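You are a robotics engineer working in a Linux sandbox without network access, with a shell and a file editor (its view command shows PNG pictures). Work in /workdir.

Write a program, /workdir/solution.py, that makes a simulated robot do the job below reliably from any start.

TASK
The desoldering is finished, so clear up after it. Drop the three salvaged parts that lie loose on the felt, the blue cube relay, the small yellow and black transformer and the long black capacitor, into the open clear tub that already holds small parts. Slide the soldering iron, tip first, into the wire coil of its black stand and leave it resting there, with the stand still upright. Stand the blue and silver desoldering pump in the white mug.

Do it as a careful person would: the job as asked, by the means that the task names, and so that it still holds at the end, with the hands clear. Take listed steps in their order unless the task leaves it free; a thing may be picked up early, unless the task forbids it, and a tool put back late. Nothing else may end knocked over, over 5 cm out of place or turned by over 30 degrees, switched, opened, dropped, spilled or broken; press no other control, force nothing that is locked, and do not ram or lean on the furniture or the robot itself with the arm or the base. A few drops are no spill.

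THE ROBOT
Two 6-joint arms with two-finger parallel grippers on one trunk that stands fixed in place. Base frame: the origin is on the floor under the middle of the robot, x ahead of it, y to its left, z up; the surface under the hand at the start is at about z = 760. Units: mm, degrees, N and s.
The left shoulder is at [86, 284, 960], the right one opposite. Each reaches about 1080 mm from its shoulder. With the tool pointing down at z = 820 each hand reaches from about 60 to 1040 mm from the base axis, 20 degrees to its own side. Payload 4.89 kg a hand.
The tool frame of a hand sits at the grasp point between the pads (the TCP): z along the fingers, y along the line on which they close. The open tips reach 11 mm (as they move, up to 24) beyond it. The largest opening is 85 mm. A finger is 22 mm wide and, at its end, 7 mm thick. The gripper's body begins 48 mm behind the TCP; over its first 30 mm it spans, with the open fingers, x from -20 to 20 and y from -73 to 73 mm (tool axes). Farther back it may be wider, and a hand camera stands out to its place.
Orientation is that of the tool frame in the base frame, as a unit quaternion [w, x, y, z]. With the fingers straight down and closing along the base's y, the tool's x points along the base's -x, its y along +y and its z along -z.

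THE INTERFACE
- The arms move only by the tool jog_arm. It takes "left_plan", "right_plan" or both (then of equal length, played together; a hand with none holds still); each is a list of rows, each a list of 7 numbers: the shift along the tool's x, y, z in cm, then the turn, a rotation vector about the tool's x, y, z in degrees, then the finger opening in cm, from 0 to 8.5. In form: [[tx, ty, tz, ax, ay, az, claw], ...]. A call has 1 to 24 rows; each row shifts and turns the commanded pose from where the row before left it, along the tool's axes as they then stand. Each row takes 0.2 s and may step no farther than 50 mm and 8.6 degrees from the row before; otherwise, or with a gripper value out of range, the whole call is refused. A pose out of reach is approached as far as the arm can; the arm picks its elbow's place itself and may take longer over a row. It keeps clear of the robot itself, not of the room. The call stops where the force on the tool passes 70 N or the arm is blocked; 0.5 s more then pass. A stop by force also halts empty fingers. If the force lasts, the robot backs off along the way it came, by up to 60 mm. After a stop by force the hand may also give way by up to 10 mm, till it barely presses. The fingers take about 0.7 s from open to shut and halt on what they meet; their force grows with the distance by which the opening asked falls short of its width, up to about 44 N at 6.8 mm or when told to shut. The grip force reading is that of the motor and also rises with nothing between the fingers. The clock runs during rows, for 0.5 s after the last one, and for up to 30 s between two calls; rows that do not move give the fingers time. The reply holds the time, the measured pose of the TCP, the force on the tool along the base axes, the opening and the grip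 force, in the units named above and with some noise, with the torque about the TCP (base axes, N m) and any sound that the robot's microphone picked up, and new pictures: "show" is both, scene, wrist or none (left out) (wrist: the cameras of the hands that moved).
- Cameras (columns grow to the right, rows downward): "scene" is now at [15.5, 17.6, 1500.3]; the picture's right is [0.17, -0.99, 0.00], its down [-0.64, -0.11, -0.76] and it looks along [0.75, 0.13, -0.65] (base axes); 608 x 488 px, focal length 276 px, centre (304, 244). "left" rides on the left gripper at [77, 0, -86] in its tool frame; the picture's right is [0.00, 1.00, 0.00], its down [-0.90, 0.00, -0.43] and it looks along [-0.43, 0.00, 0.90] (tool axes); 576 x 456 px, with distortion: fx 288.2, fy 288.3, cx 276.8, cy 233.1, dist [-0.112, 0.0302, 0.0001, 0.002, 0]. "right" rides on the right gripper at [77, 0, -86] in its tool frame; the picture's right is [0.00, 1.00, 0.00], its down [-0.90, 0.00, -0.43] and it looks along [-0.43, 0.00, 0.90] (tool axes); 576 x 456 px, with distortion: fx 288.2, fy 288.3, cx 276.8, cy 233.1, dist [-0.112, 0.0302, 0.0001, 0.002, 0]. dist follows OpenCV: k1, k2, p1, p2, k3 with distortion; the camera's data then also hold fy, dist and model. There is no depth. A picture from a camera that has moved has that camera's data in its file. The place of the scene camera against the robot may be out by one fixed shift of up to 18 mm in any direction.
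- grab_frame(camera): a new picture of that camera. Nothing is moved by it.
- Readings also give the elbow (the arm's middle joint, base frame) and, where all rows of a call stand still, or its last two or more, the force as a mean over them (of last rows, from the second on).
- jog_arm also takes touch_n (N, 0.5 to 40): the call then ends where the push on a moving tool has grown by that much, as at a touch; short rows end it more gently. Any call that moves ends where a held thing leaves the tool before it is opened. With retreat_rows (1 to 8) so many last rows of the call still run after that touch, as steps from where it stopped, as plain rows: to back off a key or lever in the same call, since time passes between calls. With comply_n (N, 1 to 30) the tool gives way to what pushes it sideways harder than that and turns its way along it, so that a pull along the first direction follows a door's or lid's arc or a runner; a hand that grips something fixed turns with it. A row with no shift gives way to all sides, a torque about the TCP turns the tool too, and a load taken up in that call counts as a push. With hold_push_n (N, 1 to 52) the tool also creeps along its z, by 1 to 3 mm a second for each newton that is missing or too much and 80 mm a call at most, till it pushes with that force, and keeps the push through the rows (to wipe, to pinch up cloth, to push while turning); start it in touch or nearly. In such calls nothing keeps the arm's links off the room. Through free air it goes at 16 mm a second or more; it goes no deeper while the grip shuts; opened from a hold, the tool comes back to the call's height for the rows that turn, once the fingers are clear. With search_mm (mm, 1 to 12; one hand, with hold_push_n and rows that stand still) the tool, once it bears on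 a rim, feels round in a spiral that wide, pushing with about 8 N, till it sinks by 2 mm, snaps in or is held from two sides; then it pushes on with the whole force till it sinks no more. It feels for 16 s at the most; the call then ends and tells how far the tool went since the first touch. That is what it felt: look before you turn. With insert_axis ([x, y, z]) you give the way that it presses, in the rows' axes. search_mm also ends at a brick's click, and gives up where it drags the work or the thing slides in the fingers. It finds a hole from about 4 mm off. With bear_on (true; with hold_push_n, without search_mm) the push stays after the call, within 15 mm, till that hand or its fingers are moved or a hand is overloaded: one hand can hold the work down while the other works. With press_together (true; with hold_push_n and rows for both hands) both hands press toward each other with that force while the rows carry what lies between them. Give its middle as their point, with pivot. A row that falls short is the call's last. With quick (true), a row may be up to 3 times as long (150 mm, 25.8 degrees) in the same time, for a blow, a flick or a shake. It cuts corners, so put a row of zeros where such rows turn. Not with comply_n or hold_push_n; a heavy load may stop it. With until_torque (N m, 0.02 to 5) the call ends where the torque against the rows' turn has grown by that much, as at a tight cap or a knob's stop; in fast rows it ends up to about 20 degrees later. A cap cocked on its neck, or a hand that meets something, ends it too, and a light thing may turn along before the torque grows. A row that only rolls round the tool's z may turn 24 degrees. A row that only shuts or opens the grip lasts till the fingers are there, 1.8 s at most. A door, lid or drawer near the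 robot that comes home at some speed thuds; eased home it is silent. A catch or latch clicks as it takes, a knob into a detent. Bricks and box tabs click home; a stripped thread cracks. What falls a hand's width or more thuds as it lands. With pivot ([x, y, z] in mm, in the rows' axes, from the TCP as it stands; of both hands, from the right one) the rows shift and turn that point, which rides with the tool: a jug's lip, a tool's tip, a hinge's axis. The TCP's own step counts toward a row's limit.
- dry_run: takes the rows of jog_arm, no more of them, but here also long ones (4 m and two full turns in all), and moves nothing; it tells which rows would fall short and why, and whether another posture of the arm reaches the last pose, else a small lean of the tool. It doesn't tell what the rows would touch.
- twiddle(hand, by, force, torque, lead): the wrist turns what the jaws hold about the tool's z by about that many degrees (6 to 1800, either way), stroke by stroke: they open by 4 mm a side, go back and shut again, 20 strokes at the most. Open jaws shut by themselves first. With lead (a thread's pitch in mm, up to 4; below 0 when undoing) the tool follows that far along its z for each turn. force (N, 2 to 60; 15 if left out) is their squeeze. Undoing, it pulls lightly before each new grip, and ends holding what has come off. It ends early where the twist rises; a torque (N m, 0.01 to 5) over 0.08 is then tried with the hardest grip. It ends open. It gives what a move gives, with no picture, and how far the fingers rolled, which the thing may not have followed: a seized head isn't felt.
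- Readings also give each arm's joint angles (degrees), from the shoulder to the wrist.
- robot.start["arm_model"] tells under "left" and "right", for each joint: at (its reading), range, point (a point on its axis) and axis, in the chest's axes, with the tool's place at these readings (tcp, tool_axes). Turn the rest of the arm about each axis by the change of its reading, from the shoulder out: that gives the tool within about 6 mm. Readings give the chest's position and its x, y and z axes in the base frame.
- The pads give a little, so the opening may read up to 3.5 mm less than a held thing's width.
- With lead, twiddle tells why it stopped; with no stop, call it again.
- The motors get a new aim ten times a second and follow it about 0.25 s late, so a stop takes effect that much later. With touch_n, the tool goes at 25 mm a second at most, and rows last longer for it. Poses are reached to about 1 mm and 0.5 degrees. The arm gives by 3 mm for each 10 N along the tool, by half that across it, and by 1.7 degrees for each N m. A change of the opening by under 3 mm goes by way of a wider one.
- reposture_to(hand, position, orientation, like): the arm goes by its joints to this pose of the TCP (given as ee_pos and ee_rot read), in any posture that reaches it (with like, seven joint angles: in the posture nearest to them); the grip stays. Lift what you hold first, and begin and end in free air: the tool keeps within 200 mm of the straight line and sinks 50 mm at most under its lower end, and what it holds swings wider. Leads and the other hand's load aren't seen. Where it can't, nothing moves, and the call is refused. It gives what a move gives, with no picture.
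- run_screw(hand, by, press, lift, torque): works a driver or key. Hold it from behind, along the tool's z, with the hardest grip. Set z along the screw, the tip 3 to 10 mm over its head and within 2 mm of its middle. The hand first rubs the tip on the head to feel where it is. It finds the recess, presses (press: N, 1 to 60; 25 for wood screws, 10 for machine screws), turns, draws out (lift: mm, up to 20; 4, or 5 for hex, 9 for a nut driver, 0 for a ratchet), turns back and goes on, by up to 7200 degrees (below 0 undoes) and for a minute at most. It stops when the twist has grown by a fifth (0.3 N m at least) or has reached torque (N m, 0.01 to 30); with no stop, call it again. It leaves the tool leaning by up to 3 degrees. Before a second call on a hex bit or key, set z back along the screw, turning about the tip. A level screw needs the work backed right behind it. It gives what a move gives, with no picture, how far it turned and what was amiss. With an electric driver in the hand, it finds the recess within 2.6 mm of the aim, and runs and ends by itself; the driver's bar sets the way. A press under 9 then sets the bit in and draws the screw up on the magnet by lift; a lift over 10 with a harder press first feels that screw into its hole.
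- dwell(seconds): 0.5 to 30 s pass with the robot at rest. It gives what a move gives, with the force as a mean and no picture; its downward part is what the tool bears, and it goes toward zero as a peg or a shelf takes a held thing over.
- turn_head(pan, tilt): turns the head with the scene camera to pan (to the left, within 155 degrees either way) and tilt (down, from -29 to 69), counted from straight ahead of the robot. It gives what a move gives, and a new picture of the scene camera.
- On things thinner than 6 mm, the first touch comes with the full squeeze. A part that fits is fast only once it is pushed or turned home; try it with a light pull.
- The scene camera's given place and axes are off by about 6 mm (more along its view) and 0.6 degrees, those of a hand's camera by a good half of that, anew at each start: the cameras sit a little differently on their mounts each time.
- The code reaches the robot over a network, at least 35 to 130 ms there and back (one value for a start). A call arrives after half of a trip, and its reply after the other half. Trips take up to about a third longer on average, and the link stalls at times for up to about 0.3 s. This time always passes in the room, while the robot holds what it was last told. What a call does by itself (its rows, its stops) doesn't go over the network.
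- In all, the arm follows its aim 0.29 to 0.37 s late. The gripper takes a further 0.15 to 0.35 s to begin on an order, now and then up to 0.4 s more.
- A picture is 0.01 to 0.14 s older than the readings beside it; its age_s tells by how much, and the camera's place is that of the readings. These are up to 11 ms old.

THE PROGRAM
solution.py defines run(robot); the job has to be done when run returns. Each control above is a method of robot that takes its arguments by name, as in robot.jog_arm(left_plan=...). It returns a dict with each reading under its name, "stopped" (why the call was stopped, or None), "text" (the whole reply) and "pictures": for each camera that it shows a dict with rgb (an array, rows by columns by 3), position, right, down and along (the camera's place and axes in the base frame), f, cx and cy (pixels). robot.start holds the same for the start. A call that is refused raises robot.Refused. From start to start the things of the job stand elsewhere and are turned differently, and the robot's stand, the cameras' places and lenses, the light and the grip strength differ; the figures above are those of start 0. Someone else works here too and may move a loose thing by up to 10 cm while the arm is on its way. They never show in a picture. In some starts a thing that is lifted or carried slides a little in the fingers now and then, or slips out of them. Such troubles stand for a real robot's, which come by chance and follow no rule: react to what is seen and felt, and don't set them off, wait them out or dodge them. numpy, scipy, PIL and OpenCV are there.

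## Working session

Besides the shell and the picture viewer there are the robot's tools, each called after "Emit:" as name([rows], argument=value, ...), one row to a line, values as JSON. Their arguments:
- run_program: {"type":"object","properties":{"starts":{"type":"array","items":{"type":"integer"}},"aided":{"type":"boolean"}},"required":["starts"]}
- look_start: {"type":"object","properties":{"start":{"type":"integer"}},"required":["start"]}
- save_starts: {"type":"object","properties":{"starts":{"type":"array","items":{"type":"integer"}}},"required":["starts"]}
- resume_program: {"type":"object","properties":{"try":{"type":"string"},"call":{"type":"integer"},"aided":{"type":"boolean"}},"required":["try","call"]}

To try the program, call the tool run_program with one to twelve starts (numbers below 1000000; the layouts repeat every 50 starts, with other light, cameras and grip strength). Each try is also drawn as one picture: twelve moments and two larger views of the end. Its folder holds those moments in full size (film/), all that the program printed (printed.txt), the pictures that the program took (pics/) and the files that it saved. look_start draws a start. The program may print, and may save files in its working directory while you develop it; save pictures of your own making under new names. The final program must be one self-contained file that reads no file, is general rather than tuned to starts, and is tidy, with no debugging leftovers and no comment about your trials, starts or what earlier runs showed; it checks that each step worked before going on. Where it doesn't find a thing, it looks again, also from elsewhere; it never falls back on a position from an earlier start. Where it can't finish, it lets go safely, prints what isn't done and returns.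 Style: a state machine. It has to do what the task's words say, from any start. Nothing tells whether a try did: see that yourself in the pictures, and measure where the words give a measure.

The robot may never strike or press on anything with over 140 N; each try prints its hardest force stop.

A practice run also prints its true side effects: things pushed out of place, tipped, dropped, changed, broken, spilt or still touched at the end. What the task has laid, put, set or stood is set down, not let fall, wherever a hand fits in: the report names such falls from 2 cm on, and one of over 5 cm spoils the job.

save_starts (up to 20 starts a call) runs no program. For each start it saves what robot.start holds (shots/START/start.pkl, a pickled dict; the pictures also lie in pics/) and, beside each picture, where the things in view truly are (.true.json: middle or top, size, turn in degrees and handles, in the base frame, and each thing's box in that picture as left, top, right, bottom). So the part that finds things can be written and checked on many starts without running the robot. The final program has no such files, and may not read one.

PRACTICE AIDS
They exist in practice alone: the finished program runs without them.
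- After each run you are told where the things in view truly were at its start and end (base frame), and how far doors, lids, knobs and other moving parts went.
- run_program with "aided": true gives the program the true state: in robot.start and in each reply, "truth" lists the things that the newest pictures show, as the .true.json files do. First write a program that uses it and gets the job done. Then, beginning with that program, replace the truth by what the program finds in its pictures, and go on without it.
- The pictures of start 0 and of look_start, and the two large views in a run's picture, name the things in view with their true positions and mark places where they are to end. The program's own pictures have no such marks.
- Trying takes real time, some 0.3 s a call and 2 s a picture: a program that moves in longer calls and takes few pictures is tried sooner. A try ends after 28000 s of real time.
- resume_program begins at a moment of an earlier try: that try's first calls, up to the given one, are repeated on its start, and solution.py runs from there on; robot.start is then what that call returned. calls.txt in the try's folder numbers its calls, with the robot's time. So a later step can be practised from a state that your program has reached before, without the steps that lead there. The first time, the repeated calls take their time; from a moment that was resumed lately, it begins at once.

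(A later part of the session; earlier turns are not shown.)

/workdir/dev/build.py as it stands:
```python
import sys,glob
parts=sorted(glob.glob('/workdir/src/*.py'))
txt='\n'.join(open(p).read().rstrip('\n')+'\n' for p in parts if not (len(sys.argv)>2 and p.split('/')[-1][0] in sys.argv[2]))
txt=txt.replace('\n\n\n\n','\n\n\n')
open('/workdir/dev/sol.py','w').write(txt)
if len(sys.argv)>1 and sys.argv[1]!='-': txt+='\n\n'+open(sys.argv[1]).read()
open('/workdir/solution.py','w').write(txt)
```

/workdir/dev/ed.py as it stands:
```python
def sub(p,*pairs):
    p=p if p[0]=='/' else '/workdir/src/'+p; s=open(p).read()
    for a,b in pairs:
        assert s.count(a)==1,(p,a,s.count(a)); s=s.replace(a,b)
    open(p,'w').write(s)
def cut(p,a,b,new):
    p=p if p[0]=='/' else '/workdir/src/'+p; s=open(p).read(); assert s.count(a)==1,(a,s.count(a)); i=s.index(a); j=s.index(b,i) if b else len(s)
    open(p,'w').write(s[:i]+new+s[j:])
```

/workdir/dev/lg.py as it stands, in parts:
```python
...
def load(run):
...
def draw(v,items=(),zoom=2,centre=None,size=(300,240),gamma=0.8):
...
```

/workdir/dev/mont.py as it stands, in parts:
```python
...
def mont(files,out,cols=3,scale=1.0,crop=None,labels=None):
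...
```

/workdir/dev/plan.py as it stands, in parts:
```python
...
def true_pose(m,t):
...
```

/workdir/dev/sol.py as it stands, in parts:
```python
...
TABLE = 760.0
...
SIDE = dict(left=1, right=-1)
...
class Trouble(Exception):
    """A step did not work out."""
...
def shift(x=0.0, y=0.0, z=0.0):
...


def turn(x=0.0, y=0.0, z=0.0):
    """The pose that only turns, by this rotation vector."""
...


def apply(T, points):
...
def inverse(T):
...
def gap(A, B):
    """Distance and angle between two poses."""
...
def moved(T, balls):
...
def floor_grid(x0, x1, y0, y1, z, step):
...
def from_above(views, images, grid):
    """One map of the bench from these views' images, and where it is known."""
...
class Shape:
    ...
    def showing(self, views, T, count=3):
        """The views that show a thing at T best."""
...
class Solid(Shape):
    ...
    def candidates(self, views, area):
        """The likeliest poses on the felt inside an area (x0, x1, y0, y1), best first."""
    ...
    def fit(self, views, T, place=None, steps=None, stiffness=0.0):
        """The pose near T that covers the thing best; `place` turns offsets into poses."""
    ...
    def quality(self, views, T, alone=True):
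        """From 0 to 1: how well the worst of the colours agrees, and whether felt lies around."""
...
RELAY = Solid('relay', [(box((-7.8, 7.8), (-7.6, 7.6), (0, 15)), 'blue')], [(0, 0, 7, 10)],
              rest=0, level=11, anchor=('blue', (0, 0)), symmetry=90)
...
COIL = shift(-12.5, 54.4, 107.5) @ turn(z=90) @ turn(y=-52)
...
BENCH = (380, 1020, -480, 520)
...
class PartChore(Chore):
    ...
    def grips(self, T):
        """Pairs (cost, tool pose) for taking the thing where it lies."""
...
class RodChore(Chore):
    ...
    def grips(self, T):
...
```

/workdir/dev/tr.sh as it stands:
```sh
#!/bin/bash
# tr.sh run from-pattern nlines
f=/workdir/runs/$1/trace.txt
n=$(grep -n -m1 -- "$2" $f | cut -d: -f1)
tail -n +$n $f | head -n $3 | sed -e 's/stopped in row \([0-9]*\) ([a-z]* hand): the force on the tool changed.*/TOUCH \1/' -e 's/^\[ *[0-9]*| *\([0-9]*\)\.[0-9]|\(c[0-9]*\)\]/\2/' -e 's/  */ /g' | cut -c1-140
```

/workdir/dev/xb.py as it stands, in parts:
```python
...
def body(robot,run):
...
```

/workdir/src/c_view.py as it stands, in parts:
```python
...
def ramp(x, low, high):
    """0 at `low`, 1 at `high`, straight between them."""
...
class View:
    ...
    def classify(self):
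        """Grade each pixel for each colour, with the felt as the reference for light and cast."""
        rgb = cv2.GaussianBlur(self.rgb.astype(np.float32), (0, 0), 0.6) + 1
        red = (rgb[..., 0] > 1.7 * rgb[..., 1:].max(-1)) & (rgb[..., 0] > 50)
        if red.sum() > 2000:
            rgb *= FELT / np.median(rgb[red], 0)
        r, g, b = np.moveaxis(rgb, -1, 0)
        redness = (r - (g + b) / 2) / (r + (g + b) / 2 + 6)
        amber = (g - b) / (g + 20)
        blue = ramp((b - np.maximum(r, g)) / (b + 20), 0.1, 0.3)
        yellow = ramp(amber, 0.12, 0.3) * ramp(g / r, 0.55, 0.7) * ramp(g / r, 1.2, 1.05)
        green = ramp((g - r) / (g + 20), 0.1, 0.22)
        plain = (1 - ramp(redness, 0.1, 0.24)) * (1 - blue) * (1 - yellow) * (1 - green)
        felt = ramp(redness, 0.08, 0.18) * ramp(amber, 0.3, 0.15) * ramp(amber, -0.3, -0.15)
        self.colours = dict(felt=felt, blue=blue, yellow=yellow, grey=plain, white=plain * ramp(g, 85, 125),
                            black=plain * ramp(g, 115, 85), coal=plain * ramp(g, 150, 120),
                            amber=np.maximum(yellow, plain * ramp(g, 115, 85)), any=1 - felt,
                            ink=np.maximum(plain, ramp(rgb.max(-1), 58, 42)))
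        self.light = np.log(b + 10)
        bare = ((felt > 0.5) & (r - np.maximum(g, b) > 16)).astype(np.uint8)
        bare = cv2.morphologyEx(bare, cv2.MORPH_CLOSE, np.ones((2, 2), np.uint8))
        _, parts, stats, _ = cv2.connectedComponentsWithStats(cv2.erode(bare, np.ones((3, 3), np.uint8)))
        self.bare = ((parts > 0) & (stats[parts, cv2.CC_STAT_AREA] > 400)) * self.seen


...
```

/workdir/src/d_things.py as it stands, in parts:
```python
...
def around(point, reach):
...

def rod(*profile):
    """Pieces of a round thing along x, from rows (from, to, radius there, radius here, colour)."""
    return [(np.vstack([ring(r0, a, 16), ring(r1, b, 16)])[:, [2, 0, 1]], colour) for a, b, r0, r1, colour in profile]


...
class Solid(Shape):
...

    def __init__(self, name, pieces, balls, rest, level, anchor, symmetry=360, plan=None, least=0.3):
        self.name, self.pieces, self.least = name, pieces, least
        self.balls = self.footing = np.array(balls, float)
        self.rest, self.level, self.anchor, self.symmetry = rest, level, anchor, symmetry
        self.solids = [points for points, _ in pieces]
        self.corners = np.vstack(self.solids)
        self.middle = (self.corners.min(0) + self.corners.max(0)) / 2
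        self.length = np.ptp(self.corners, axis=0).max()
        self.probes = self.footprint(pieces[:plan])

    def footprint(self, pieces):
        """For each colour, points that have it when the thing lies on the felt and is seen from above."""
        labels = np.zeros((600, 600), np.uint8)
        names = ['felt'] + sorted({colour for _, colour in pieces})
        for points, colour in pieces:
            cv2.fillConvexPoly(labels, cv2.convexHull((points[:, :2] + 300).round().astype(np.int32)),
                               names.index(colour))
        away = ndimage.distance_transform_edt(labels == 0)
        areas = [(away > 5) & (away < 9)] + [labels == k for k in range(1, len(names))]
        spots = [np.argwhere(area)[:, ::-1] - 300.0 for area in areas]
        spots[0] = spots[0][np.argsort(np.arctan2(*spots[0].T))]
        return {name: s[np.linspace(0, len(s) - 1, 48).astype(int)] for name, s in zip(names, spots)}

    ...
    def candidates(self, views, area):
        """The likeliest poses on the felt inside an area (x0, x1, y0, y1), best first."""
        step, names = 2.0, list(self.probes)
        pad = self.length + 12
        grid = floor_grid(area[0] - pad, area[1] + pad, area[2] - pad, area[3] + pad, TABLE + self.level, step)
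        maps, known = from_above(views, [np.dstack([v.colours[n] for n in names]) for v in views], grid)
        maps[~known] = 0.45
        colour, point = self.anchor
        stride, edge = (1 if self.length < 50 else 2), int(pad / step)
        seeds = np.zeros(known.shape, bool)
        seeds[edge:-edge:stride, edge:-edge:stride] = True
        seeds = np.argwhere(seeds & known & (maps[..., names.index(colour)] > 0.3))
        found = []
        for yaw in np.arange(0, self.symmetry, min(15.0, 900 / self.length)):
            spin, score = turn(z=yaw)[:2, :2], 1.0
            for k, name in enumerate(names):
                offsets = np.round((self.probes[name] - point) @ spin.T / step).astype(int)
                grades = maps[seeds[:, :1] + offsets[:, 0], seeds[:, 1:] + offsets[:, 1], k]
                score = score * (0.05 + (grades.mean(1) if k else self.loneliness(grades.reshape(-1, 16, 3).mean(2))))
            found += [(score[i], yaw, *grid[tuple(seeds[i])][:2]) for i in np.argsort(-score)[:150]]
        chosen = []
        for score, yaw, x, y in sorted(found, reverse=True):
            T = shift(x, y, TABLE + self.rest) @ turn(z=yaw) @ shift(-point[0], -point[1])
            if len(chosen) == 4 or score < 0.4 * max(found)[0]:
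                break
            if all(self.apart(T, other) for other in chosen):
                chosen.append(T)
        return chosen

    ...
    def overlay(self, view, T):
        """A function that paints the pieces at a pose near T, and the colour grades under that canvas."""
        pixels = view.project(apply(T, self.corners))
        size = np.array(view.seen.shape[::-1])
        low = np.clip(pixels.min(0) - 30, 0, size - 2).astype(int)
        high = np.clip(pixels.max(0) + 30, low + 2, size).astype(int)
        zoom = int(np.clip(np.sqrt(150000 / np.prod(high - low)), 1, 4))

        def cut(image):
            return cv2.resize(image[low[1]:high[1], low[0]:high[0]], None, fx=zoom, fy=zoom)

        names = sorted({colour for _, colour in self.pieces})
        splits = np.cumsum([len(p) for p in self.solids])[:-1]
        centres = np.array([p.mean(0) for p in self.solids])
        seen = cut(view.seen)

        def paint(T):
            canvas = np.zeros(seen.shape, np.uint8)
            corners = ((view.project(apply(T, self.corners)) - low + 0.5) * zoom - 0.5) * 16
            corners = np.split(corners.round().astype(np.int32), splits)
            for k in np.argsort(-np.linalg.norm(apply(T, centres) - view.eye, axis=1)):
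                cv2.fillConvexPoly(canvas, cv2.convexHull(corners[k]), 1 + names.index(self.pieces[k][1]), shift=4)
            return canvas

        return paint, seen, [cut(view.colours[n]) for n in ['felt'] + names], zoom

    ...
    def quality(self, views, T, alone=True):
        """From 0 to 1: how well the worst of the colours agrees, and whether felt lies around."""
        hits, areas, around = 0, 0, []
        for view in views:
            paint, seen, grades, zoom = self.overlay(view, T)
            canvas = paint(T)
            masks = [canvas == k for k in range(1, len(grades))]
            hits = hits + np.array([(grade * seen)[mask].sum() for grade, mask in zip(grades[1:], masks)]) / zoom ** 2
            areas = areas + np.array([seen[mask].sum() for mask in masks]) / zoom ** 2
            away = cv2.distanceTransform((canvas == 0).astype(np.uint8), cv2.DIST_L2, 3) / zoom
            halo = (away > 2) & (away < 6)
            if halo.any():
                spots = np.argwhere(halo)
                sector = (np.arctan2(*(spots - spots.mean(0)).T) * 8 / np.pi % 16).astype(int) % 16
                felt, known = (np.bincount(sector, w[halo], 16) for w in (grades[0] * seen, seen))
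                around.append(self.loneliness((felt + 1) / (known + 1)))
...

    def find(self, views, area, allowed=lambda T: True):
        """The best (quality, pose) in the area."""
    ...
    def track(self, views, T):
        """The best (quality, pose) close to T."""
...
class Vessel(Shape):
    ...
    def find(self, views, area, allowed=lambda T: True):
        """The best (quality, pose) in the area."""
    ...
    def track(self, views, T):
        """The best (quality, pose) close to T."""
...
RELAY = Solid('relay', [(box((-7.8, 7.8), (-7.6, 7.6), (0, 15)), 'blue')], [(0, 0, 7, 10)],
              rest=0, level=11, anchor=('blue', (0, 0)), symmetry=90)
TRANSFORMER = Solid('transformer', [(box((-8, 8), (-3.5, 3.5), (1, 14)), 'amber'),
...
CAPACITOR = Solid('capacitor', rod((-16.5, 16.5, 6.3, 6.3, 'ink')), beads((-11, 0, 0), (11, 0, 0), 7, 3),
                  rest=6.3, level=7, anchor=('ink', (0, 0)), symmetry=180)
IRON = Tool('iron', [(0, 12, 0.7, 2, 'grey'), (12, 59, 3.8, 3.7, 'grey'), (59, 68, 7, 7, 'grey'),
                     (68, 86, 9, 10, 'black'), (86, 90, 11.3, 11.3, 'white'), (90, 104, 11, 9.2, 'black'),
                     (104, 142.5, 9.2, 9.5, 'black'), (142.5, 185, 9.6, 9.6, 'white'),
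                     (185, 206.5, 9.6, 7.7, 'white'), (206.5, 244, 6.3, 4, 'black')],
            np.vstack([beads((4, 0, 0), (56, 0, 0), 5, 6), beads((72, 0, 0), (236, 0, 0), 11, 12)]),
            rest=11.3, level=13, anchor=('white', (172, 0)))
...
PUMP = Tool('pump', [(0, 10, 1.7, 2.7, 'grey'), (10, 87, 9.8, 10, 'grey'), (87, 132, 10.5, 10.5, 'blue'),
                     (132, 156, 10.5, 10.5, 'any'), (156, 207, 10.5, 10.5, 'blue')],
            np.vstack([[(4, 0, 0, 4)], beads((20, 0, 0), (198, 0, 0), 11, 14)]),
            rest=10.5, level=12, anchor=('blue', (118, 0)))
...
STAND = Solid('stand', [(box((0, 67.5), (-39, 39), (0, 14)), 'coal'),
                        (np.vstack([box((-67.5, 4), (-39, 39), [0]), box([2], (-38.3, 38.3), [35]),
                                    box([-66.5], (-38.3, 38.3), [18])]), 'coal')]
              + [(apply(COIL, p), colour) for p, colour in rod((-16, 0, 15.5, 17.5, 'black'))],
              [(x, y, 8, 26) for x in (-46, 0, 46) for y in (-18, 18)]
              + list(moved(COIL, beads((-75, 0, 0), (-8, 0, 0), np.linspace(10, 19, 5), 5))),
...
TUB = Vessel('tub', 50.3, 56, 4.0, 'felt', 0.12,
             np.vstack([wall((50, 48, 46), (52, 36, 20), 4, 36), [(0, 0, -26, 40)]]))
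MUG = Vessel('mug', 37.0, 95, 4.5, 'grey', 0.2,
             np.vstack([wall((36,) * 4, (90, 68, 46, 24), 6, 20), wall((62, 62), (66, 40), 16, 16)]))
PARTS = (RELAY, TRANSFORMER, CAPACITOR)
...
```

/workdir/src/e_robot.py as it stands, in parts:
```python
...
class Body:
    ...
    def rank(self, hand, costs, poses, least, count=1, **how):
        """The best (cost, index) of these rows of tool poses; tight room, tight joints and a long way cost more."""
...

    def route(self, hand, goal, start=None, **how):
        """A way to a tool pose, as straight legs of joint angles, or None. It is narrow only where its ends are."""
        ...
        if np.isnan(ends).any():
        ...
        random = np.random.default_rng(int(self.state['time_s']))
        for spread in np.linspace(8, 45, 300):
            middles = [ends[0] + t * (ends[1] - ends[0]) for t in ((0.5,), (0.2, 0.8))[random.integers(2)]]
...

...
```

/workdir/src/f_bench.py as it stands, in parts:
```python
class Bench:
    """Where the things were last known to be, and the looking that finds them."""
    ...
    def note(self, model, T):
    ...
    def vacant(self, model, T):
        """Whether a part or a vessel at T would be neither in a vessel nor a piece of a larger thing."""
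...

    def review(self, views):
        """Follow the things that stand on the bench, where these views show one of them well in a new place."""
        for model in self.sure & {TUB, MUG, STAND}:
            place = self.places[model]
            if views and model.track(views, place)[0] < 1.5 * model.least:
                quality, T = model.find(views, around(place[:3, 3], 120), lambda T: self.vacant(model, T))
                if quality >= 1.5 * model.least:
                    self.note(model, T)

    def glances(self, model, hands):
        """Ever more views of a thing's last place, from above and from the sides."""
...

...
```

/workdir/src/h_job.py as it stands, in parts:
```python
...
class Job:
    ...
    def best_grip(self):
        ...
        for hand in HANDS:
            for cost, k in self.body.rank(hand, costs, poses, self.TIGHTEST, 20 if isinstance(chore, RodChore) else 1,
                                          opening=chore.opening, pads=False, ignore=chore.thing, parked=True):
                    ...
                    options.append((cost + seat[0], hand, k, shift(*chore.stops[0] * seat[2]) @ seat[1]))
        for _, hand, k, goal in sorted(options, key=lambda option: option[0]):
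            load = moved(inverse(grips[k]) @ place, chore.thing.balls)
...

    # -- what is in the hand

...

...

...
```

```bash
cd /workdir && grep -B4 "did not come up\|pump has moved" runs/027_start14/trace.txt | cut -c14-170; cd dev; cat > t23.py <<'E'
from lg import *
L,V,d=load('027_start19'); vs=[V[i] for i,l in enumerate(L) if l['tag']=='begin']
T=shift(461,116,TABLE)@turn(z=25); best=RELAY.showing(vs,T); U=RELAY.fit(best,T)
print(RELAY.quality(best,U),RELAY.quality(best,U,False),U[:2,3],[c[:2,3] for c in RELAY.candidates(vs,BENCH)])
mont([draw(v,[(RELAY,U)],3,centre=(461,116,767),size=(100,80)) for v in best],'../view/a.png',3)
E
python t23.py
```

```text
166]   jog right [ 509.6 -375.4  788.3] F [-0.7  0.3  0.1] w 36.5 
167]   track iron 0.61 err [ 0.7 -0.4  0.3 -0.3] tilt 1
169]   set_claw right 0 -> 18.6
170]   jog right [ 509.5 -375.1  861.8] F [ 0.9  0.8 -0.5] w 0.1 stopped in row 8 (right hand): the held thing left the tool; the commanded pose is now the m
170] !! Trouble('the iron did not come up')

217]   track pump 0.83 err [ 0.5 -0.3  0.5 -0.4] tilt 1
217]   best_grip left [611.9  68.8 788.5] yaw 179 pitch 30 roll 0
218] GRASP pump
220]   track pump 0.80 err [ 0.6  0.2  0.5 -0.1] tilt 0
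220] !! Trouble('the pump has moved')
0.10463739586372389 0.831304132938385 [458.5 117. ] [array([460.4, 114.4]), array([674.4, 118.4]), array([ 498.4, -433.6]), array([ 500.4, -407.6])]
```

View /workdir/view/a.png

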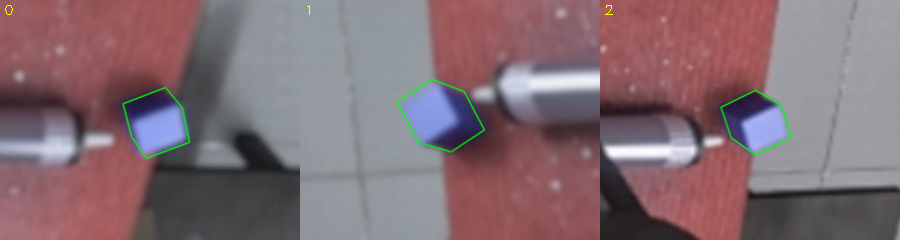

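```bash
cd /workdir && python - <<'E'
import sys; sys.path.insert(0,'dev')
from ed import *
sub('d_things.py',
("def rod(*profile):",'''def ground(grades):
    """From the grades for felt and for a thing's own colours: how much each pixel may be its surroundings."""
    return np.maximum(grades[0], 0.6 * (1 - np.max(grades[1:], 0)))


def rod(*profile):'''),
("        maps[~known] = 0.45\n","        maps[..., 0] = ground(np.moveaxis(maps, -1, 0))\n        maps[~known] = 0.45\n"),
("(grades[0] * seen, seen))","(ground(grades) * seen, seen))"))
cut('f_bench.py',"    def review(self","    def glances",'''    def review(self, views):
        """Follow the things that stand on the bench, where these views clearly show one of them shifted."""
        for model in self.sure & {TUB, MUG, STAND}:
            place = self.places[model]
            if views and model.track(views, place)[0] < 1.5 * model.least:
                quality, T = model.find(views, around(place[:3, 3], 120), lambda T: self.vacant(model, T))
                if quality >= 1.5 * model.least and gap(T, place)[0] > 12 and gap(T, place)[1] < 60:
                    self.note(model, T)

''')
sub('h_job.py',
('''            for cost, k in self.body.rank(hand, costs, poses,''','''            across = max(-SIDE[hand] * place[1, 3] - 150, 0) / 20
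            for cost, k in self.body.rank(hand, costs + across, poses,'''))
cut('h_job.py',"        for _, hand, k, goal in sorted(options","    # -- what is in the hand",'''        options.sort(key=lambda option: option[0])
        for detours, (_, hand, k, goal) in itertools.product((0, 300), options):
            if self.body.route(hand, goal, poses[k][2], detours, opening=chore.opening, ignore=chore.thing, parked=True,
                               load=moved(inverse(grips[k]) @ place, chore.thing.balls)):
                return hand, grips[k]
        raise Trouble(f'no room to take the {chore.thing.name}')

''')
sub('e_robot.py',("start=None, **how):","start=None, detours=500, **how):"),("np.linspace(8, 45, 300)","np.linspace(8, 45, detours)"))
E
python dev/build.py dev/trace.py; cd dev; cat > t24.py <<'E'
from lg import *
from plan import true_pose,N
def one(r):
    L,V,d=load(r); ks=[i for i,l in enumerate(L) if l['tag']=='begin']; vs=[V[i] for i in ks]
    t={x['name']:x for i in ks[::-1] for x in L[i]['truth']}
    class B: room=type('R',(),dict(put=lambda *a:None))()
    b=Bench(B)
    for m in (STAND,TUB,MUG,IRON,PUMP): b.note(m,true_pose(m,t))
    out=r[-7:]
    for m in PARTS:
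        P=true_pose(m,t)[:2,3]; good=[0];bad=[(0,0,0)]
        for T in m.candidates(vs,BENCH):
            s=m.showing(vs,T)
            if s and b.vacant(m,T):
                T=m.fit(s,T); q=m.quality(s,T)
                good.append(q) if np.linalg.norm(T[:2,3]-P)<8 else bad.append((q,*(T[:2,3]-true_pose(STAND,t)[:2,3]).round()))
        out+=f' | {max(good):.2f} {max(bad)[0]:.2f} {np.array(max(bad)[1:]).astype(int)}'
    return out
from multiprocessing import Pool
if __name__=='__main__':
  with Pool(2) as p:
    for r in p.imap(one,sys.argv[1:]): print(r)
E
python t24.py 027_start19 027_start14 027_start12 027_start28 026_start20 026_start8 026_start18 026_start29 025_start0 025_start3 025_start13 024_start1 024_start6
```

```text
start19 | 0.46 0.31 [-237 -441] | 0.62 0.00 [0 0] | 0.72 0.37 [ 195 -181]
start14 | 0.82 0.00 [0 0] | 0.60 0.00 [0 0] | 0.85 0.49 [ 195 -182]
start12 | 0.76 0.00 [0 0] | 0.59 0.00 [0 0] | 0.83 0.46 [ 195 -179]
start28 | 0.66 0.32 [-237 -440] | 0.63 0.00 [0 0] | 0.84 0.41 [ 195 -169]
start20 | 0.62 0.00 [0 0] | 0.65 0.00 [0 0] | 0.84 0.47 [-196  183]
_start8 | 0.71 0.19 [ 299 -218] | 0.62 0.00 [0 0] | 0.86 0.49 [ 196 -181]
start18 | 0.72 0.00 [0 0] | 0.60 0.00 [0 0] | 0.83 0.44 [ 197 -182]
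start29 | 0.60 0.00 [0 0] | 0.64 0.00 [0 0] | 0.75 0.40 [ 197 -180]
_start0 | 0.69 0.00 [0 0] | 0.52 0.00 [0 0] | 0.76 0.37 [ 196 -181]
_start3 | 0.61 0.30 [-237 -442] | 0.54 0.00 [0 0] | 0.63 0.43 [-176 -242]
start13 | 0.65 0.30 [-237 -440] | 0.59 0.00 [0 0] | 0.78 0.49 [ 196 -184]
_start1 | 0.84 0.00 [0 0] | 0.68 0.00 [0 0] | 0.85 0.48 [-196  183]
_start6 | 0.72 0.00 [0 0] | 0.47 0.00 [0 0] | 0.73 0.39 [ 195 -180]
```

```bash
cd /workdir && python - <<'E'
import sys; sys.path.insert(0,'dev')
from ed import *
cut('d_things.py',"def ground(grades):","def rod(*profile):","")
sub('d_things.py',
("        maps[..., 0] = ground(np.moveaxis(maps, -1, 0))\n",""),
("(ground(grades) * seen, seen))","(grades[0] * seen, seen))"),
("symmetry=360, plan=None, least=0.3):\n        self.name, self.pieces, self.least = name, pieces, least","symmetry=360, plan=None, least=0.3, ground='felt'):\n        self.name, self.pieces, self.least, self.ground = name, pieces, least, ground"),
("names = ['felt'] + sorted(","names = [self.ground] + sorted("),
("for n in ['felt'] + names]","for n in [self.ground] + names]"),
("anchor=('blue', (0, 0)), symmetry=90)","anchor=('blue', (0, 0)), symmetry=90, least=0.38, ground='dull')"))
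sub('c_view.py',("ink=np.maximum(plain, ramp(rgb.max(-1), 58, 42)))","ink=np.maximum(plain, ramp(rgb.max(-1), 58, 42)), dull=np.maximum(felt, 0.85 * plain))"))
E
python dev/build.py dev/trace.py; cd dev; python t24.py 027_start19 027_start14 027_start12 027_start28 026_start20 026_start8 026_start18 026_start29 025_start0 025_start3 025_start13 024_start1 024_start6
```

```text
start19 | 0.67 0.00 [0 0] | 0.62 0.00 [0 0] | 0.72 0.33 [168  -9]
start14 | 0.80 0.00 [0 0] | 0.60 0.00 [0 0] | 0.85 0.45 [ 195 -182]
start12 | 0.76 0.00 [0 0] | 0.59 0.00 [0 0] | 0.83 0.43 [ 195 -179]
start28 | 0.66 0.00 [0 0] | 0.63 0.00 [0 0] | 0.84 0.41 [ 195 -169]
start20 | 0.65 0.00 [0 0] | 0.65 0.00 [0 0] | 0.84 0.34 [-190   74]
_start8 | 0.71 0.00 [0 0] | 0.62 0.00 [0 0] | 0.86 0.44 [ 196 -180]
start18 | 0.71 0.00 [0 0] | 0.60 0.00 [0 0] | 0.83 0.42 [ 196 -182]
start29 | 0.59 0.00 [0 0] | 0.64 0.00 [0 0] | 0.75 0.37 [-166 -295]
_start0 | 0.69 0.00 [0 0] | 0.52 0.00 [0 0] | 0.76 0.37 [169 -12]
_start3 | 0.61 0.00 [0 0] | 0.54 0.00 [0 0] | 0.63 0.43 [-176 -242]
start13 | 0.65 0.00 [0 0] | 0.59 0.00 [0 0] | 0.78 0.47 [ 196 -184]
_start1 | 0.84 0.00 [0 0] | 0.68 0.00 [0 0] | 0.85 0.44 [-196  183]
_start6 | 0.72 0.00 [0 0] | 0.47 0.00 [0 0] | 0.73 0.36 [168 -14]
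```

```bash
cd /workdir && python - <<'E'
import sys; sys.path.insert(0,'dev')
from ed import *
sub('d_things.py',("anchor=('ink', (0, 0)), symmetry=180)","anchor=('ink', (0, 0)), symmetry=180, least=0.52)"))
E
python dev/build.py dev/trace.py
```

```text
(no output)
```

Emit:
run_program(starts=[19,14,5,7,9,10], aided=true)

```text
start 19: the program ran to its end; ended at 455 s after 193 calls; force stops 0; side effects: none; picture: runs/028_start19/film.png
truly, at the start (base frame, mm): small yellow transformer middle [620.0, 230.0, 768.0], turned -90.0 degrees; clear parts tub middle [749.0, 347.0, 788.0], turned 154.0 degrees; blue relay middle [461.0, 116.0, 767.0], turned 25.0 degrees; long black capacitor middle [520.0, 220.0, 766.0], turned -90.0 degrees; soldering iron middle [663.0, -225.0, 771.0], turned -84.0 degrees; iron stand coil top [746.0, 23.0, 803.0], turned -117.0 degrees; blue desoldering pump middle [579.0, 121.0, 770.0], turned -1.0 degrees; mug middle [933.0, 169.0, 807.0], turned -164.0 degrees; soldering iron stand middle [749.0, 8.0, 818.0], turned -117.0 degrees; black speaker cabinet middle [661.0, 578.0, 945.0], turned -90.0 degrees; rosin lump middle [618.0, 350.0, 764.0], turned -90.0 degrees; desoldering pump release button middle [574.0, 121.0, 784.0], slid to -0.0 (shut 0.0, open 3.0); dark purple capacitor middle [744.0, 340.0, 770.0], turned -157.0 degrees; desoldering pump plunger middle [615.0, 120.0, 774.0], slid to 45.0 (shut 0.0, open 48.0); black capacitor middle [763.0, 322.0, 770.0], turned -81.0 degrees; small black capacitor middle [765.0, 361.0, 769.0], turned 149.0 degrees
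truly, at the end (base frame, mm): small yellow transformer middle [766.0, 344.0, 773.0], turned 175.0 degrees; clear parts tub middle [748.0, 346.0, 788.0], turned 152.0 degrees; blue relay middle [754.0, 373.0, 774.0], turned 82.0 degrees; long black capacitor middle [752.0, 356.0, 780.0], turned 11.0 degrees; soldering iron middle [813.0, -11.0, 894.0], turned -27.0 degrees; iron stand coil top [746.0, 23.0, 803.0], turned -117.0 degrees; blue desoldering pump middle [967.0, 190.0, 856.0], turned 42.0 degrees; mug middle [933.0, 169.0, 807.0], turned -164.0 degrees; soldering iron stand middle [749.0, 8.0, 818.0], turned -117.0 degrees; black speaker cabinet middle [661.0, 578.0, 945.0], turned -90.0 degrees
truly, parts that move: desoldering pump release button slides from 0 (shut) to 3 (open) mm: -0 at the start, -0 to -0 on the way, -0 at the end; desoldering pump plunger slides from 0 (shut) to 48 (open) mm: 45 at the start, 45 to 45 on the way, 45 at the end; brass wool slides from 0 (shut) to 14 (open) mm: -0 at the start, -0 to -0 on the way, -0 at the end; soldering iron heat dial turns from 0 (shut) to 250 (open) degrees: 150 at the start, 150 to 150 on the way, 150 at the end; tweezers leg turns from 0 (shut) to 5 (open) degrees: -0 at the start, -0 to -0 on the way, -0 at the end; left bench drawer slides from 0 (shut) to 320 (open) mm: 92 at the start, 92 to 92 on the way, 92 at the end

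start 14: the program ran to its end; ended at 467 s after 197 calls; force stops 0; side effects: none; picture: runs/028_start14/film.png
truly, at the start (base frame, mm): small yellow transformer middle [570.0, 180.0, 768.0], turned -90.0 degrees; clear parts tub middle [663.0, 298.0, 788.0], turned 93.0 degrees; blue relay middle [507.0, 28.0, 767.0], turned -28.0 degrees; long black capacitor middle [470.0, 170.0, 766.0], turned -90.0 degrees; soldering iron middle [523.0, -374.0, 771.0], turned -180.0 degrees; iron stand coil top [696.0, -27.0, 803.0], turned -117.0 degrees; blue desoldering pump middle [529.0, 71.0, 770.0], turned -1.0 degrees; mug middle [867.0, 138.0, 807.0], turned 129.0 degrees; soldering iron stand middle [699.0, -42.0, 818.0], turned -117.0 degrees; brass wool middle [715.0, -200.0, 781.0], slid to -0.0 (shut 0.0, open 14.0); soldering iron cord middle [544.0, -331.0, 771.0]; black speaker cabinet middle [611.0, 527.0, 945.0], turned -90.0 degrees; brass wool tip cleaner middle [715.0, -200.0, 775.0], turned -90.0 degrees; rosin lump middle [568.0, 300.0, 764.0], turned -90.0 degrees; desoldering pump release button middle [524.0, 71.0, 784.0], slid to -0.0 (shut 0.0, open 3.0); black capacitor middle [648.0, 274.0, 770.0], turned -142.0 degrees
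truly, at the end (base frame, mm): small yellow transformer middle [660.0, 286.0, 772.0], turned 117.0 degrees; clear parts tub middle [663.0, 298.0, 788.0], turned 93.0 degrees; long black capacitor middle [667.0, 305.0, 788.0], turned -27.0 degrees; soldering iron middle [778.0, -72.0, 904.0], turned -28.0 degrees; iron stand coil top [694.0, -28.0, 803.0], turned -117.0 degrees; blue desoldering pump middle [891.0, 144.0, 856.0], turned 52.0 degrees; mug middle [867.0, 138.0, 807.0], turned 129.0 degrees; soldering iron stand middle [697.0, -43.0, 818.0], turned -117.0 degrees; black speaker cabinet middle [611.0, 527.0, 945.0], turned -90.0 degrees; penlight battery middle [450.0, -470.0, 767.0], turned -90.0 degrees; penlight battery middle [490.0, -470.0, 767.0], turned -82.0 degrees
truly, parts that move: brass wool slides from 0 (shut) to 14 (open) mm: -0 at the start, -0 to -0 on the way, -0 at the end; desoldering pump release button slides from 0 (shut) to 3 (open) mm: -0 at the start, -0 to -0 on the way, -0 at the end; soldering iron heat dial turns from 0 (shut) to 250 (open) degrees: 150 at the start, 150 to 150 on the way, 150 at the end; desoldering pump plunger slides from 0 (shut) to 48 (open) mm: 45 at the start, 45 to 45 on the way, 45 at the end; tweezers leg turns from 0 (shut) to 5 (open) degrees: -0 at the start, -0 to -0 on the way, -0 at the end; left bench drawer slides from 0 (shut) to 320 (open) mm: 92 at the start, 92 to 92 on the way, 92 at the end

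start 5: the program ran to its end; ended at 448 s after 197 calls; force stops 0; side effects: none; picture: runs/028_start5/film.png
truly, at the start (base frame, mm): small yellow transformer middle [620.0, 130.0, 768.0], turned -90.0 degrees; clear parts tub middle [731.0, 116.0, 788.0], turned -176.0 degrees; blue relay middle [575.0, -35.0, 767.0], turned 74.0 degrees; long black capacitor middle [520.0, 120.0, 766.0], turned -90.0 degrees; soldering iron middle [570.0, -268.0, 771.0], turned 163.0 degrees; iron stand coil top [746.0, -77.0, 803.0], turned -117.0 degrees; blue desoldering pump middle [579.0, 21.0, 770.0], turned -1.0 degrees; mug middle [917.0, 102.0, 807.0], turned 154.0 degrees; soldering iron stand middle [749.0, -92.0, 818.0], turned -117.0 degrees; black speaker cabinet middle [661.0, 477.0, 945.0], turned -90.0 degrees; rosin lump middle [618.0, 250.0, 764.0], turned -90.0 degrees; pale yellow disc capacitor middle [710.0, 110.0, 776.0], turned -157.0 degrees; soldering iron heat dial middle [516.0, -251.0, 780.0], turned to 150.0 degrees (shut 0.0, open 250.0); desoldering pump release button middle [574.0, 21.0, 784.0], slid to -0.0 (shut 0.0, open 3.0); small black capacitor middle [738.0, 136.0, 769.0], turned 180.0 degrees; desoldering pump plunger middle [615.0, 20.0, 774.0], slid to 45.0 (shut 0.0, open 48.0)
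truly, at the end (base frame, mm): small yellow transformer middle [728.0, 112.0, 783.0], turned -161.0 degrees; clear parts tub middle [731.0, 116.0, 788.0], turned -176.0 degrees; blue relay middle [736.0, 128.0, 772.0], turned 85.0 degrees; long black capacitor middle [735.0, 123.0, 792.0], turned -170.0 degrees; soldering iron middle [829.0, -120.0, 903.0], turned -27.0 degrees; iron stand coil top [745.0, -77.0, 803.0], turned -117.0 degrees; blue desoldering pump middle [955.0, 102.0, 856.0], turned 19.0 degrees; mug middle [917.0, 102.0, 807.0], turned 154.0 degrees; soldering iron stand middle [749.0, -92.0, 818.0], turned -117.0 degrees; black speaker cabinet middle [661.0, 477.0, 945.0], turned -90.0 degrees
truly, parts that move: soldering iron heat dial turns from 0 (shut) to 250 (open) degrees: 150 at the start, 150 to 150 on the way, 150 at the end; desoldering pump release button slides from 0 (shut) to 3 (open) mm: -0 at the start, -0 to -0 on the way, -0 at the end; desoldering pump plunger slides from 0 (shut) to 48 (open) mm: 45 at the start, 45 to 45 on the way, 45 at the end; brass wool slides from 0 (shut) to 14 (open) mm: -0 at the start, -0 to -0 on the way, -0 at the end; tweezers leg turns from 0 (shut) to 5 (open) degrees: -0 at the start, -0 to -0 on the way, -0 at the end; left bench drawer slides from 0 (shut) to 320 (open) mm: 92 at the start, 92 to 92 on the way, 92 at the end

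start 7: the program ran to its end; ended at 458 s after 190 calls; force stops 0; side effects: none; picture: runs/028_start7/film.png
truly, at the start (base frame, mm): small yellow transformer middle [620.0, 180.0, 768.0], turned -90.0 degrees; clear parts tub middle [719.0, 270.0, 788.0], turned -173.0 degrees; blue relay middle [551.0, 355.0, 767.0], turned 177.0 degrees; long black capacitor middle [520.0, 170.0, 766.0], turned -90.0 degrees; soldering iron middle [581.0, -292.0, 771.0], turned 163.0 degrees; iron stand coil top [746.0, -27.0, 803.0], turned -117.0 degrees; blue desoldering pump middle [579.0, 71.0, 770.0], turned -1.0 degrees; mug middle [849.0, 140.0, 807.0], turned 9.0 degrees; soldering iron stand middle [749.0, -42.0, 818.0], turned -117.0 degrees; black speaker cabinet middle [661.0, 528.0, 945.0], turned -90.0 degrees; rosin lump middle [618.0, 300.0, 764.0], turned -90.0 degrees; pale yellow disc capacitor middle [699.0, 263.0, 776.0], turned -154.0 degrees; soldering iron heat dial middle [527.0, -275.0, 780.0], turned to 150.0 degrees (shut 0.0, open 250.0); desoldering pump release button middle [574.0, 71.0, 784.0], slid to -0.0 (shut 0.0, open 3.0); small black capacitor middle [725.0, 290.0, 769.0], turned -178.0 degrees; dark purple capacitor middle [718.0, 261.0, 770.0], turned -124.0 degrees
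truly, at the end (base frame, mm): small yellow transformer middle [742.0, 287.0, 775.0], turned -121.0 degrees; clear parts tub middle [719.0, 270.0, 788.0], turned -173.0 degrees; blue relay middle [721.0, 282.0, 771.0], turned 130.0 degrees; long black capacitor middle [729.0, 277.0, 787.0], turned -45.0 degrees; soldering iron middle [828.0, -70.0, 904.0], turned -27.0 degrees; iron stand coil top [744.0, -26.0, 803.0], turned -117.0 degrees; blue desoldering pump middle [854.0, 131.0, 856.0], turned -14.0 degrees; mug middle [849.0, 140.0, 807.0], turned 9.0 degrees; soldering iron stand middle [747.0, -41.0, 818.0], turned -117.0 degrees; black speaker cabinet middle [661.0, 528.0, 945.0], turned -90.0 degrees; penlight battery middle [519.0, -453.0, 767.0], turned -73.0 degrees
truly, parts that move: soldering iron heat dial turns from 0 (shut) to 250 (open) degrees: 150 at the start, 150 to 150 on the way, 150 at the end; desoldering pump release button slides from 0 (shut) to 3 (open) mm: -0 at the start, -0 to -0 on the way, -0 at the end; brass wool slides from 0 (shut) to 14 (open) mm: -0 at the start, -0 to -0 on the way, -0 at the end; desoldering pump plunger slides from 0 (shut) to 48 (open) mm: 45 at the start, 45 to 45 on the way, 45 at the end; tweezers leg turns from 0 (shut) to 5 (open) degrees: -0 at the start, -0 to -0 on the way, -0 at the end; left bench drawer slides from 0 (shut) to 320 (open) mm: 92 at the start, 92 to 92 on the way, 92 at the end

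start 9: the program ran to its end; ended at 438 s after 191 calls; force stops 0; side effects: none; picture: runs/028_start9/film.png
truly, at the start (base frame, mm): small yellow transformer middle [570.0, 180.0, 768.0], turned -90.0 degrees; clear parts tub middle [689.0, 283.0, 788.0], turned 163.0 degrees; blue relay middle [551.0, 113.0, 767.0], turned -21.0 degrees; long black capacitor middle [470.0, 170.0, 766.0], turned -90.0 degrees; soldering iron middle [514.0, -269.0, 771.0], turned -4.0 degrees; iron stand coil top [696.0, -27.0, 803.0], turned -117.0 degrees; blue desoldering pump middle [529.0, 71.0, 770.0], turned -1.0 degrees; mug middle [728.0, 139.0, 807.0], turned -171.0 degrees; soldering iron stand middle [699.0, -42.0, 818.0], turned -117.0 degrees; black speaker cabinet middle [611.0, 527.0, 945.0], turned -90.0 degrees; soldering iron heat dial middle [571.0, -273.0, 782.0], turned to 150.0 degrees (shut 0.0, open 250.0); pale yellow disc capacitor middle [667.0, 284.0, 776.0], turned -177.0 degrees; dark green capacitor middle [660.0, 272.0, 770.0], turned 163.0 degrees; red film capacitor middle [665.0, 301.0, 767.0], turned -127.0 degrees; dark purple capacitor middle [685.0, 275.0, 770.0], turned -147.0 degrees; eight-pin chip middle [677.0, 309.0, 766.0], turned -147.0 degrees
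truly, at the end (base frame, mm): small yellow transformer middle [695.0, 290.0, 786.0], turned 41.0 degrees; clear parts tub middle [689.0, 283.0, 788.0], turned 163.0 degrees; blue relay middle [695.0, 292.0, 771.0], turned 38.0 degrees; long black capacitor middle [695.0, 290.0, 799.0], turned -51.0 degrees; soldering iron middle [779.0, -68.0, 902.0], turned -28.0 degrees; iron stand coil top [695.0, -26.0, 803.0], turned -116.0 degrees; blue desoldering pump middle [769.0, 137.0, 856.0], turned -14.0 degrees; mug middle [728.0, 139.0, 807.0], turned -171.0 degrees; soldering iron stand middle [699.0, -41.0, 818.0], turned -116.0 degrees; black speaker cabinet middle [611.0, 527.0, 945.0], turned -90.0 degrees; penlight battery middle [450.0, -470.0, 767.0], turned -90.0 degrees; penlight battery middle [490.0, -470.0, 767.0], turned -82.0 degrees
truly, parts that move: soldering iron heat dial turns from 0 (shut) to 250 (open) degrees: 150 at the start, 150 to 150 on the way, 150 at the end; brass wool slides from 0 (shut) to 14 (open) mm: -0 at the start, -0 to -0 on the way, -0 at the end; desoldering pump release button slides from 0 (shut) to 3 (open) mm: -0 at the start, -0 to -0 on the way, -0 at the end; desoldering pump plunger slides from 0 (shut) to 48 (open) mm: 45 at the start, 45 to 45 on the way, 45 at the end; tweezers leg turns from 0 (shut) to 5 (open) degrees: -0 at the start, -0 to -0 on the way, -0 at the end; left bench drawer slides from 0 (shut) to 320 (open) mm: 92 at the start, 92 to 92 on the way, 92 at the end

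start 10: the program ran to its end; ended at 523 s after 232 calls; force stops 0; side effects: none; picture: runs/028_start10/film.png
truly, at the start (base frame, mm): small yellow transformer middle [620.0, 180.0, 768.0], turned -90.0 degrees; clear parts tub middle [729.0, 291.0, 788.0], turned 163.0 degrees; blue relay middle [589.0, 19.0, 767.0], turned -157.0 degrees; long black capacitor middle [520.0, 170.0, 766.0], turned -90.0 degrees; soldering iron middle [666.0, -298.0, 771.0], turned -171.0 degrees; iron stand coil top [746.0, -27.0, 803.0], turned -117.0 degrees; blue desoldering pump middle [579.0, 71.0, 770.0], turned -1.0 degrees; mug middle [900.0, 76.0, 807.0], turned 3.0 degrees; soldering iron stand middle [749.0, -42.0, 818.0], turned -117.0 degrees; soldering iron heat dial middle [609.0, -307.0, 781.0], turned to 150.0 degrees (shut 0.0, open 250.0); desoldering pump release button middle [574.0, 71.0, 784.0], slid to -0.0 (shut 0.0, open 3.0); brass wool middle [765.0, -200.0, 781.0], slid to -0.0 (shut 0.0, open 14.0); desoldering pump plunger middle [615.0, 70.0, 774.0], slid to 45.0 (shut 0.0, open 48.0); brass wool tip cleaner middle [765.0, -200.0, 775.0], turned -90.0 degrees; black speaker cabinet middle [661.0, 527.0, 945.0], turned -90.0 degrees; repair note middle [450.0, -223.0, 693.0]
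truly, at the end (base frame, mm): small yellow transformer middle [753.0, 302.0, 777.0], turned 90.0 degrees; clear parts tub middle [729.0, 291.0, 788.0], turned 163.0 degrees; blue relay middle [738.0, 292.0, 771.0], turned -35.0 degrees; long black capacitor middle [726.0, 312.0, 772.0], turned 128.0 degrees; soldering iron middle [830.0, -69.0, 902.0], turned -27.0 degrees; iron stand coil top [746.0, -27.0, 803.0], turned -117.0 degrees; blue desoldering pump middle [902.0, 88.0, 856.0], turned 31.0 degrees; mug middle [900.0, 76.0, 807.0], turned 3.0 degrees; soldering iron stand middle [749.0, -42.0, 818.0], turned -117.0 degrees; black speaker cabinet middle [661.0, 527.0, 945.0], turned -90.0 degrees; penlight battery middle [500.0, -470.0, 767.0], turned -90.0 degrees
truly, parts that move: soldering iron heat dial turns from 0 (shut) to 250 (open) degrees: 150 at the start, 150 to 150 on the way, 150 at the end; desoldering pump release button slides from 0 (shut) to 3 (open) mm: -0 at the start, -0 to -0 on the way, -0 at the end; brass wool slides from 0 (shut) to 14 (open) mm: -0 at the start, -0 to -0 on the way, -0 at the end; desoldering pump plunger slides from 0 (shut) to 48 (open) mm: 45 at the start, 45 to 45 on the way, 45 at the end; tweezers leg turns from 0 (shut) to 5 (open) degrees: -0 at the start, -0 to -0 on the way, -0 at the end; left bench drawer slides from 0 (shut) to 320 (open) mm: 92 at the start, 92 to 92 on the way, 92 at the end
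grasp: the iron is not in the hand
grasp: the pump did not come up
```

```bash
cd /workdir && dev/tr.sh 028_start19 "LOWER iron" 16 | cut -c1-130; cd dev; cat > t25.py <<'E'
from lg import *
ims=[];lab=[]
for r in sys.argv[1:]:
    L,V,d=load(r); vs=[V[i] for i,l in enumerate(L) if l['tag']=='begin']
    st=[t for l in L for t in l['truth'] if t['name']=='soldering iron stand'][0]
    B=shift(*st['centre'][:2])@turn(z=st['yaw']+117)
    g=apply(B,floor_grid(-340,260,-580,140,TABLE+3,2.0)).astype(np.float32)
    im,_=from_above(vs,[v.rgb[...,::-1].copy() for v in vs],g); ims.append((255*(im[::-1,::-1]/255)**.7).astype(np.uint8)); lab.append(r[-7:])
mont(ims,'../view/a.png',4,labels=lab)
E
python t25.py 028_start7 028_start5 028_start14 028_start10 028_start9 028_start19 027_start12 025_start3
```

```text
c139 LOWER iron
c140 cord F(side,back,up) [ 22. -12. -95.]
c141 jog right [833.8 -25.1 958.5] F [-0.2 0.1 -0.2] w 18.1 
c143 measure_hold tip [ 98.8 0. 109.9] axis [-41.5] err [-0.7 0.2 0.6 1. ] tilt 52
c143 track stand 0.87 err [ 0.1 0. -0.4] tilt 0
c145 jog right [829. -22.8 952.2] F [-0.3 -0.7 -1. ] w 18.1 
c146 jog right [821.4 -18.1 940.5] F [ 1.5 -0.6 0.2] w 18.1 TOUCH 12
c146 feel_in True 0.5
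c146 RELEASE iron
c149 VERIFY iron
c151 track stand 0.82 err [ 0.6 0. -0.4] tilt 0
c151 fit_free iron 0.86 moved [17.3 3.5] elev 51 err [-1. 1.2 1. -1.6] tilt 52
c151 resting True
c151 OVERLOOK pump
c151 best_grip left [662. 118.6 788.5] yaw 178 pitch 30 roll 0
c155 gaze left True [-14.5 -29.4 329.9]
```

View /workdir/view/a.png

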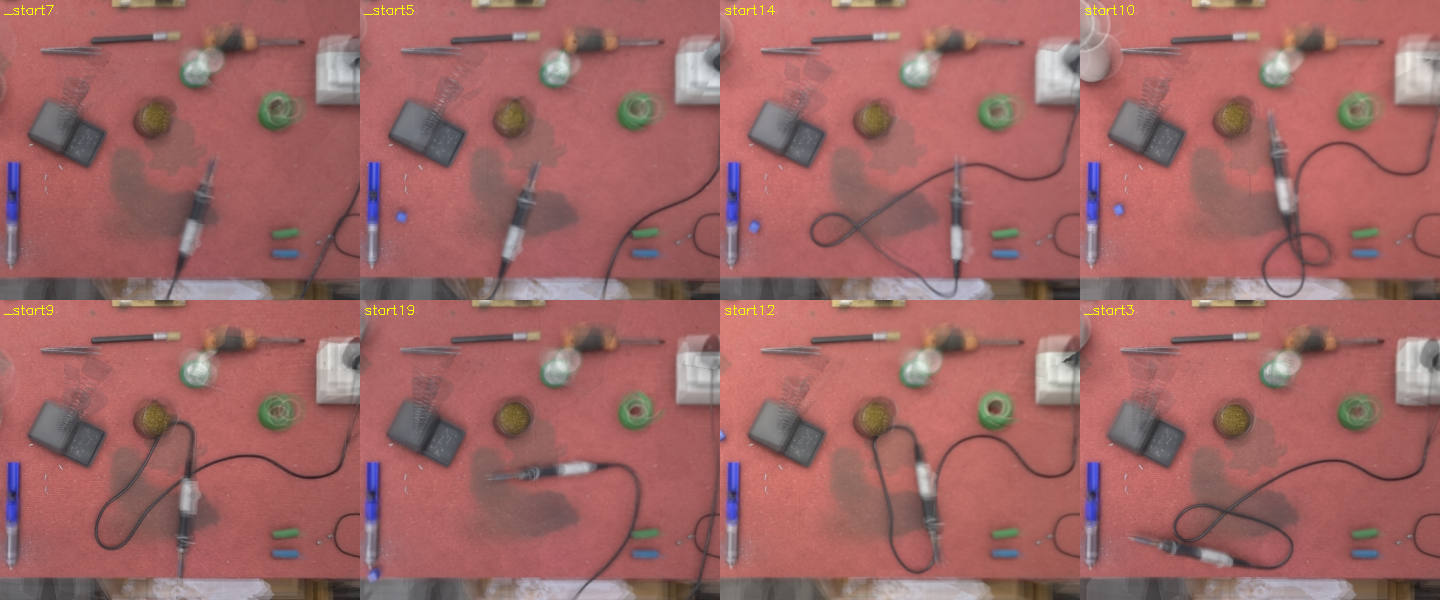

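```bash
cd /workdir/dev
python - <<'E'
from lg import *
from plan import true_pose
ims=[]
for r,cs in (('028_start19',(143,151)),('028_start5',(None,))):
    L,V,d=load(r)
    ks=[i for i,l in enumerate(L) if l['chore']=='iron' and l['tag'] in('lower','verify')]
    for i in (ks[1::2] if r.endswith('19') else ks[-1:]):
        t={x['name']:x for x in L[i]['truth']}; S=true_pose(STAND,t)
        ims.append(draw(V[i],[],4,centre=(S@COIL)[:3,3],size=(100,110))); print(r,L[i]['call'],t['soldering iron']['centre'],t['soldering iron'].get('tilt'))
mont(ims,'../view/a.png',3)
L,V,d=load('028_start19')
for j in d['jog']:
    if 145<=j['call']<=149: print(j['call'],np.array(j['pos']),j['f'],j['w'])
E
```

```text
028_start19 143 [833.0, -21.0, 927.0] 52
028_start19 151 [813.0, -11.0, 894.0] 52
028_start5 154 [829.0, -120.0, 903.0] 44
145 [829. -23. 952.] [-0. -1. -1.] 18.1
146 [821. -18. 940.] [ 2. -1.  0.] 18.1
147 [832. -24. 936.] [ 1. -0. -1.] 18.1
148 [832. -24. 936.] [-1. -1. -0.] 38.5
149 [827. -29. 995.] [0. 1. 0.] 38.5
```

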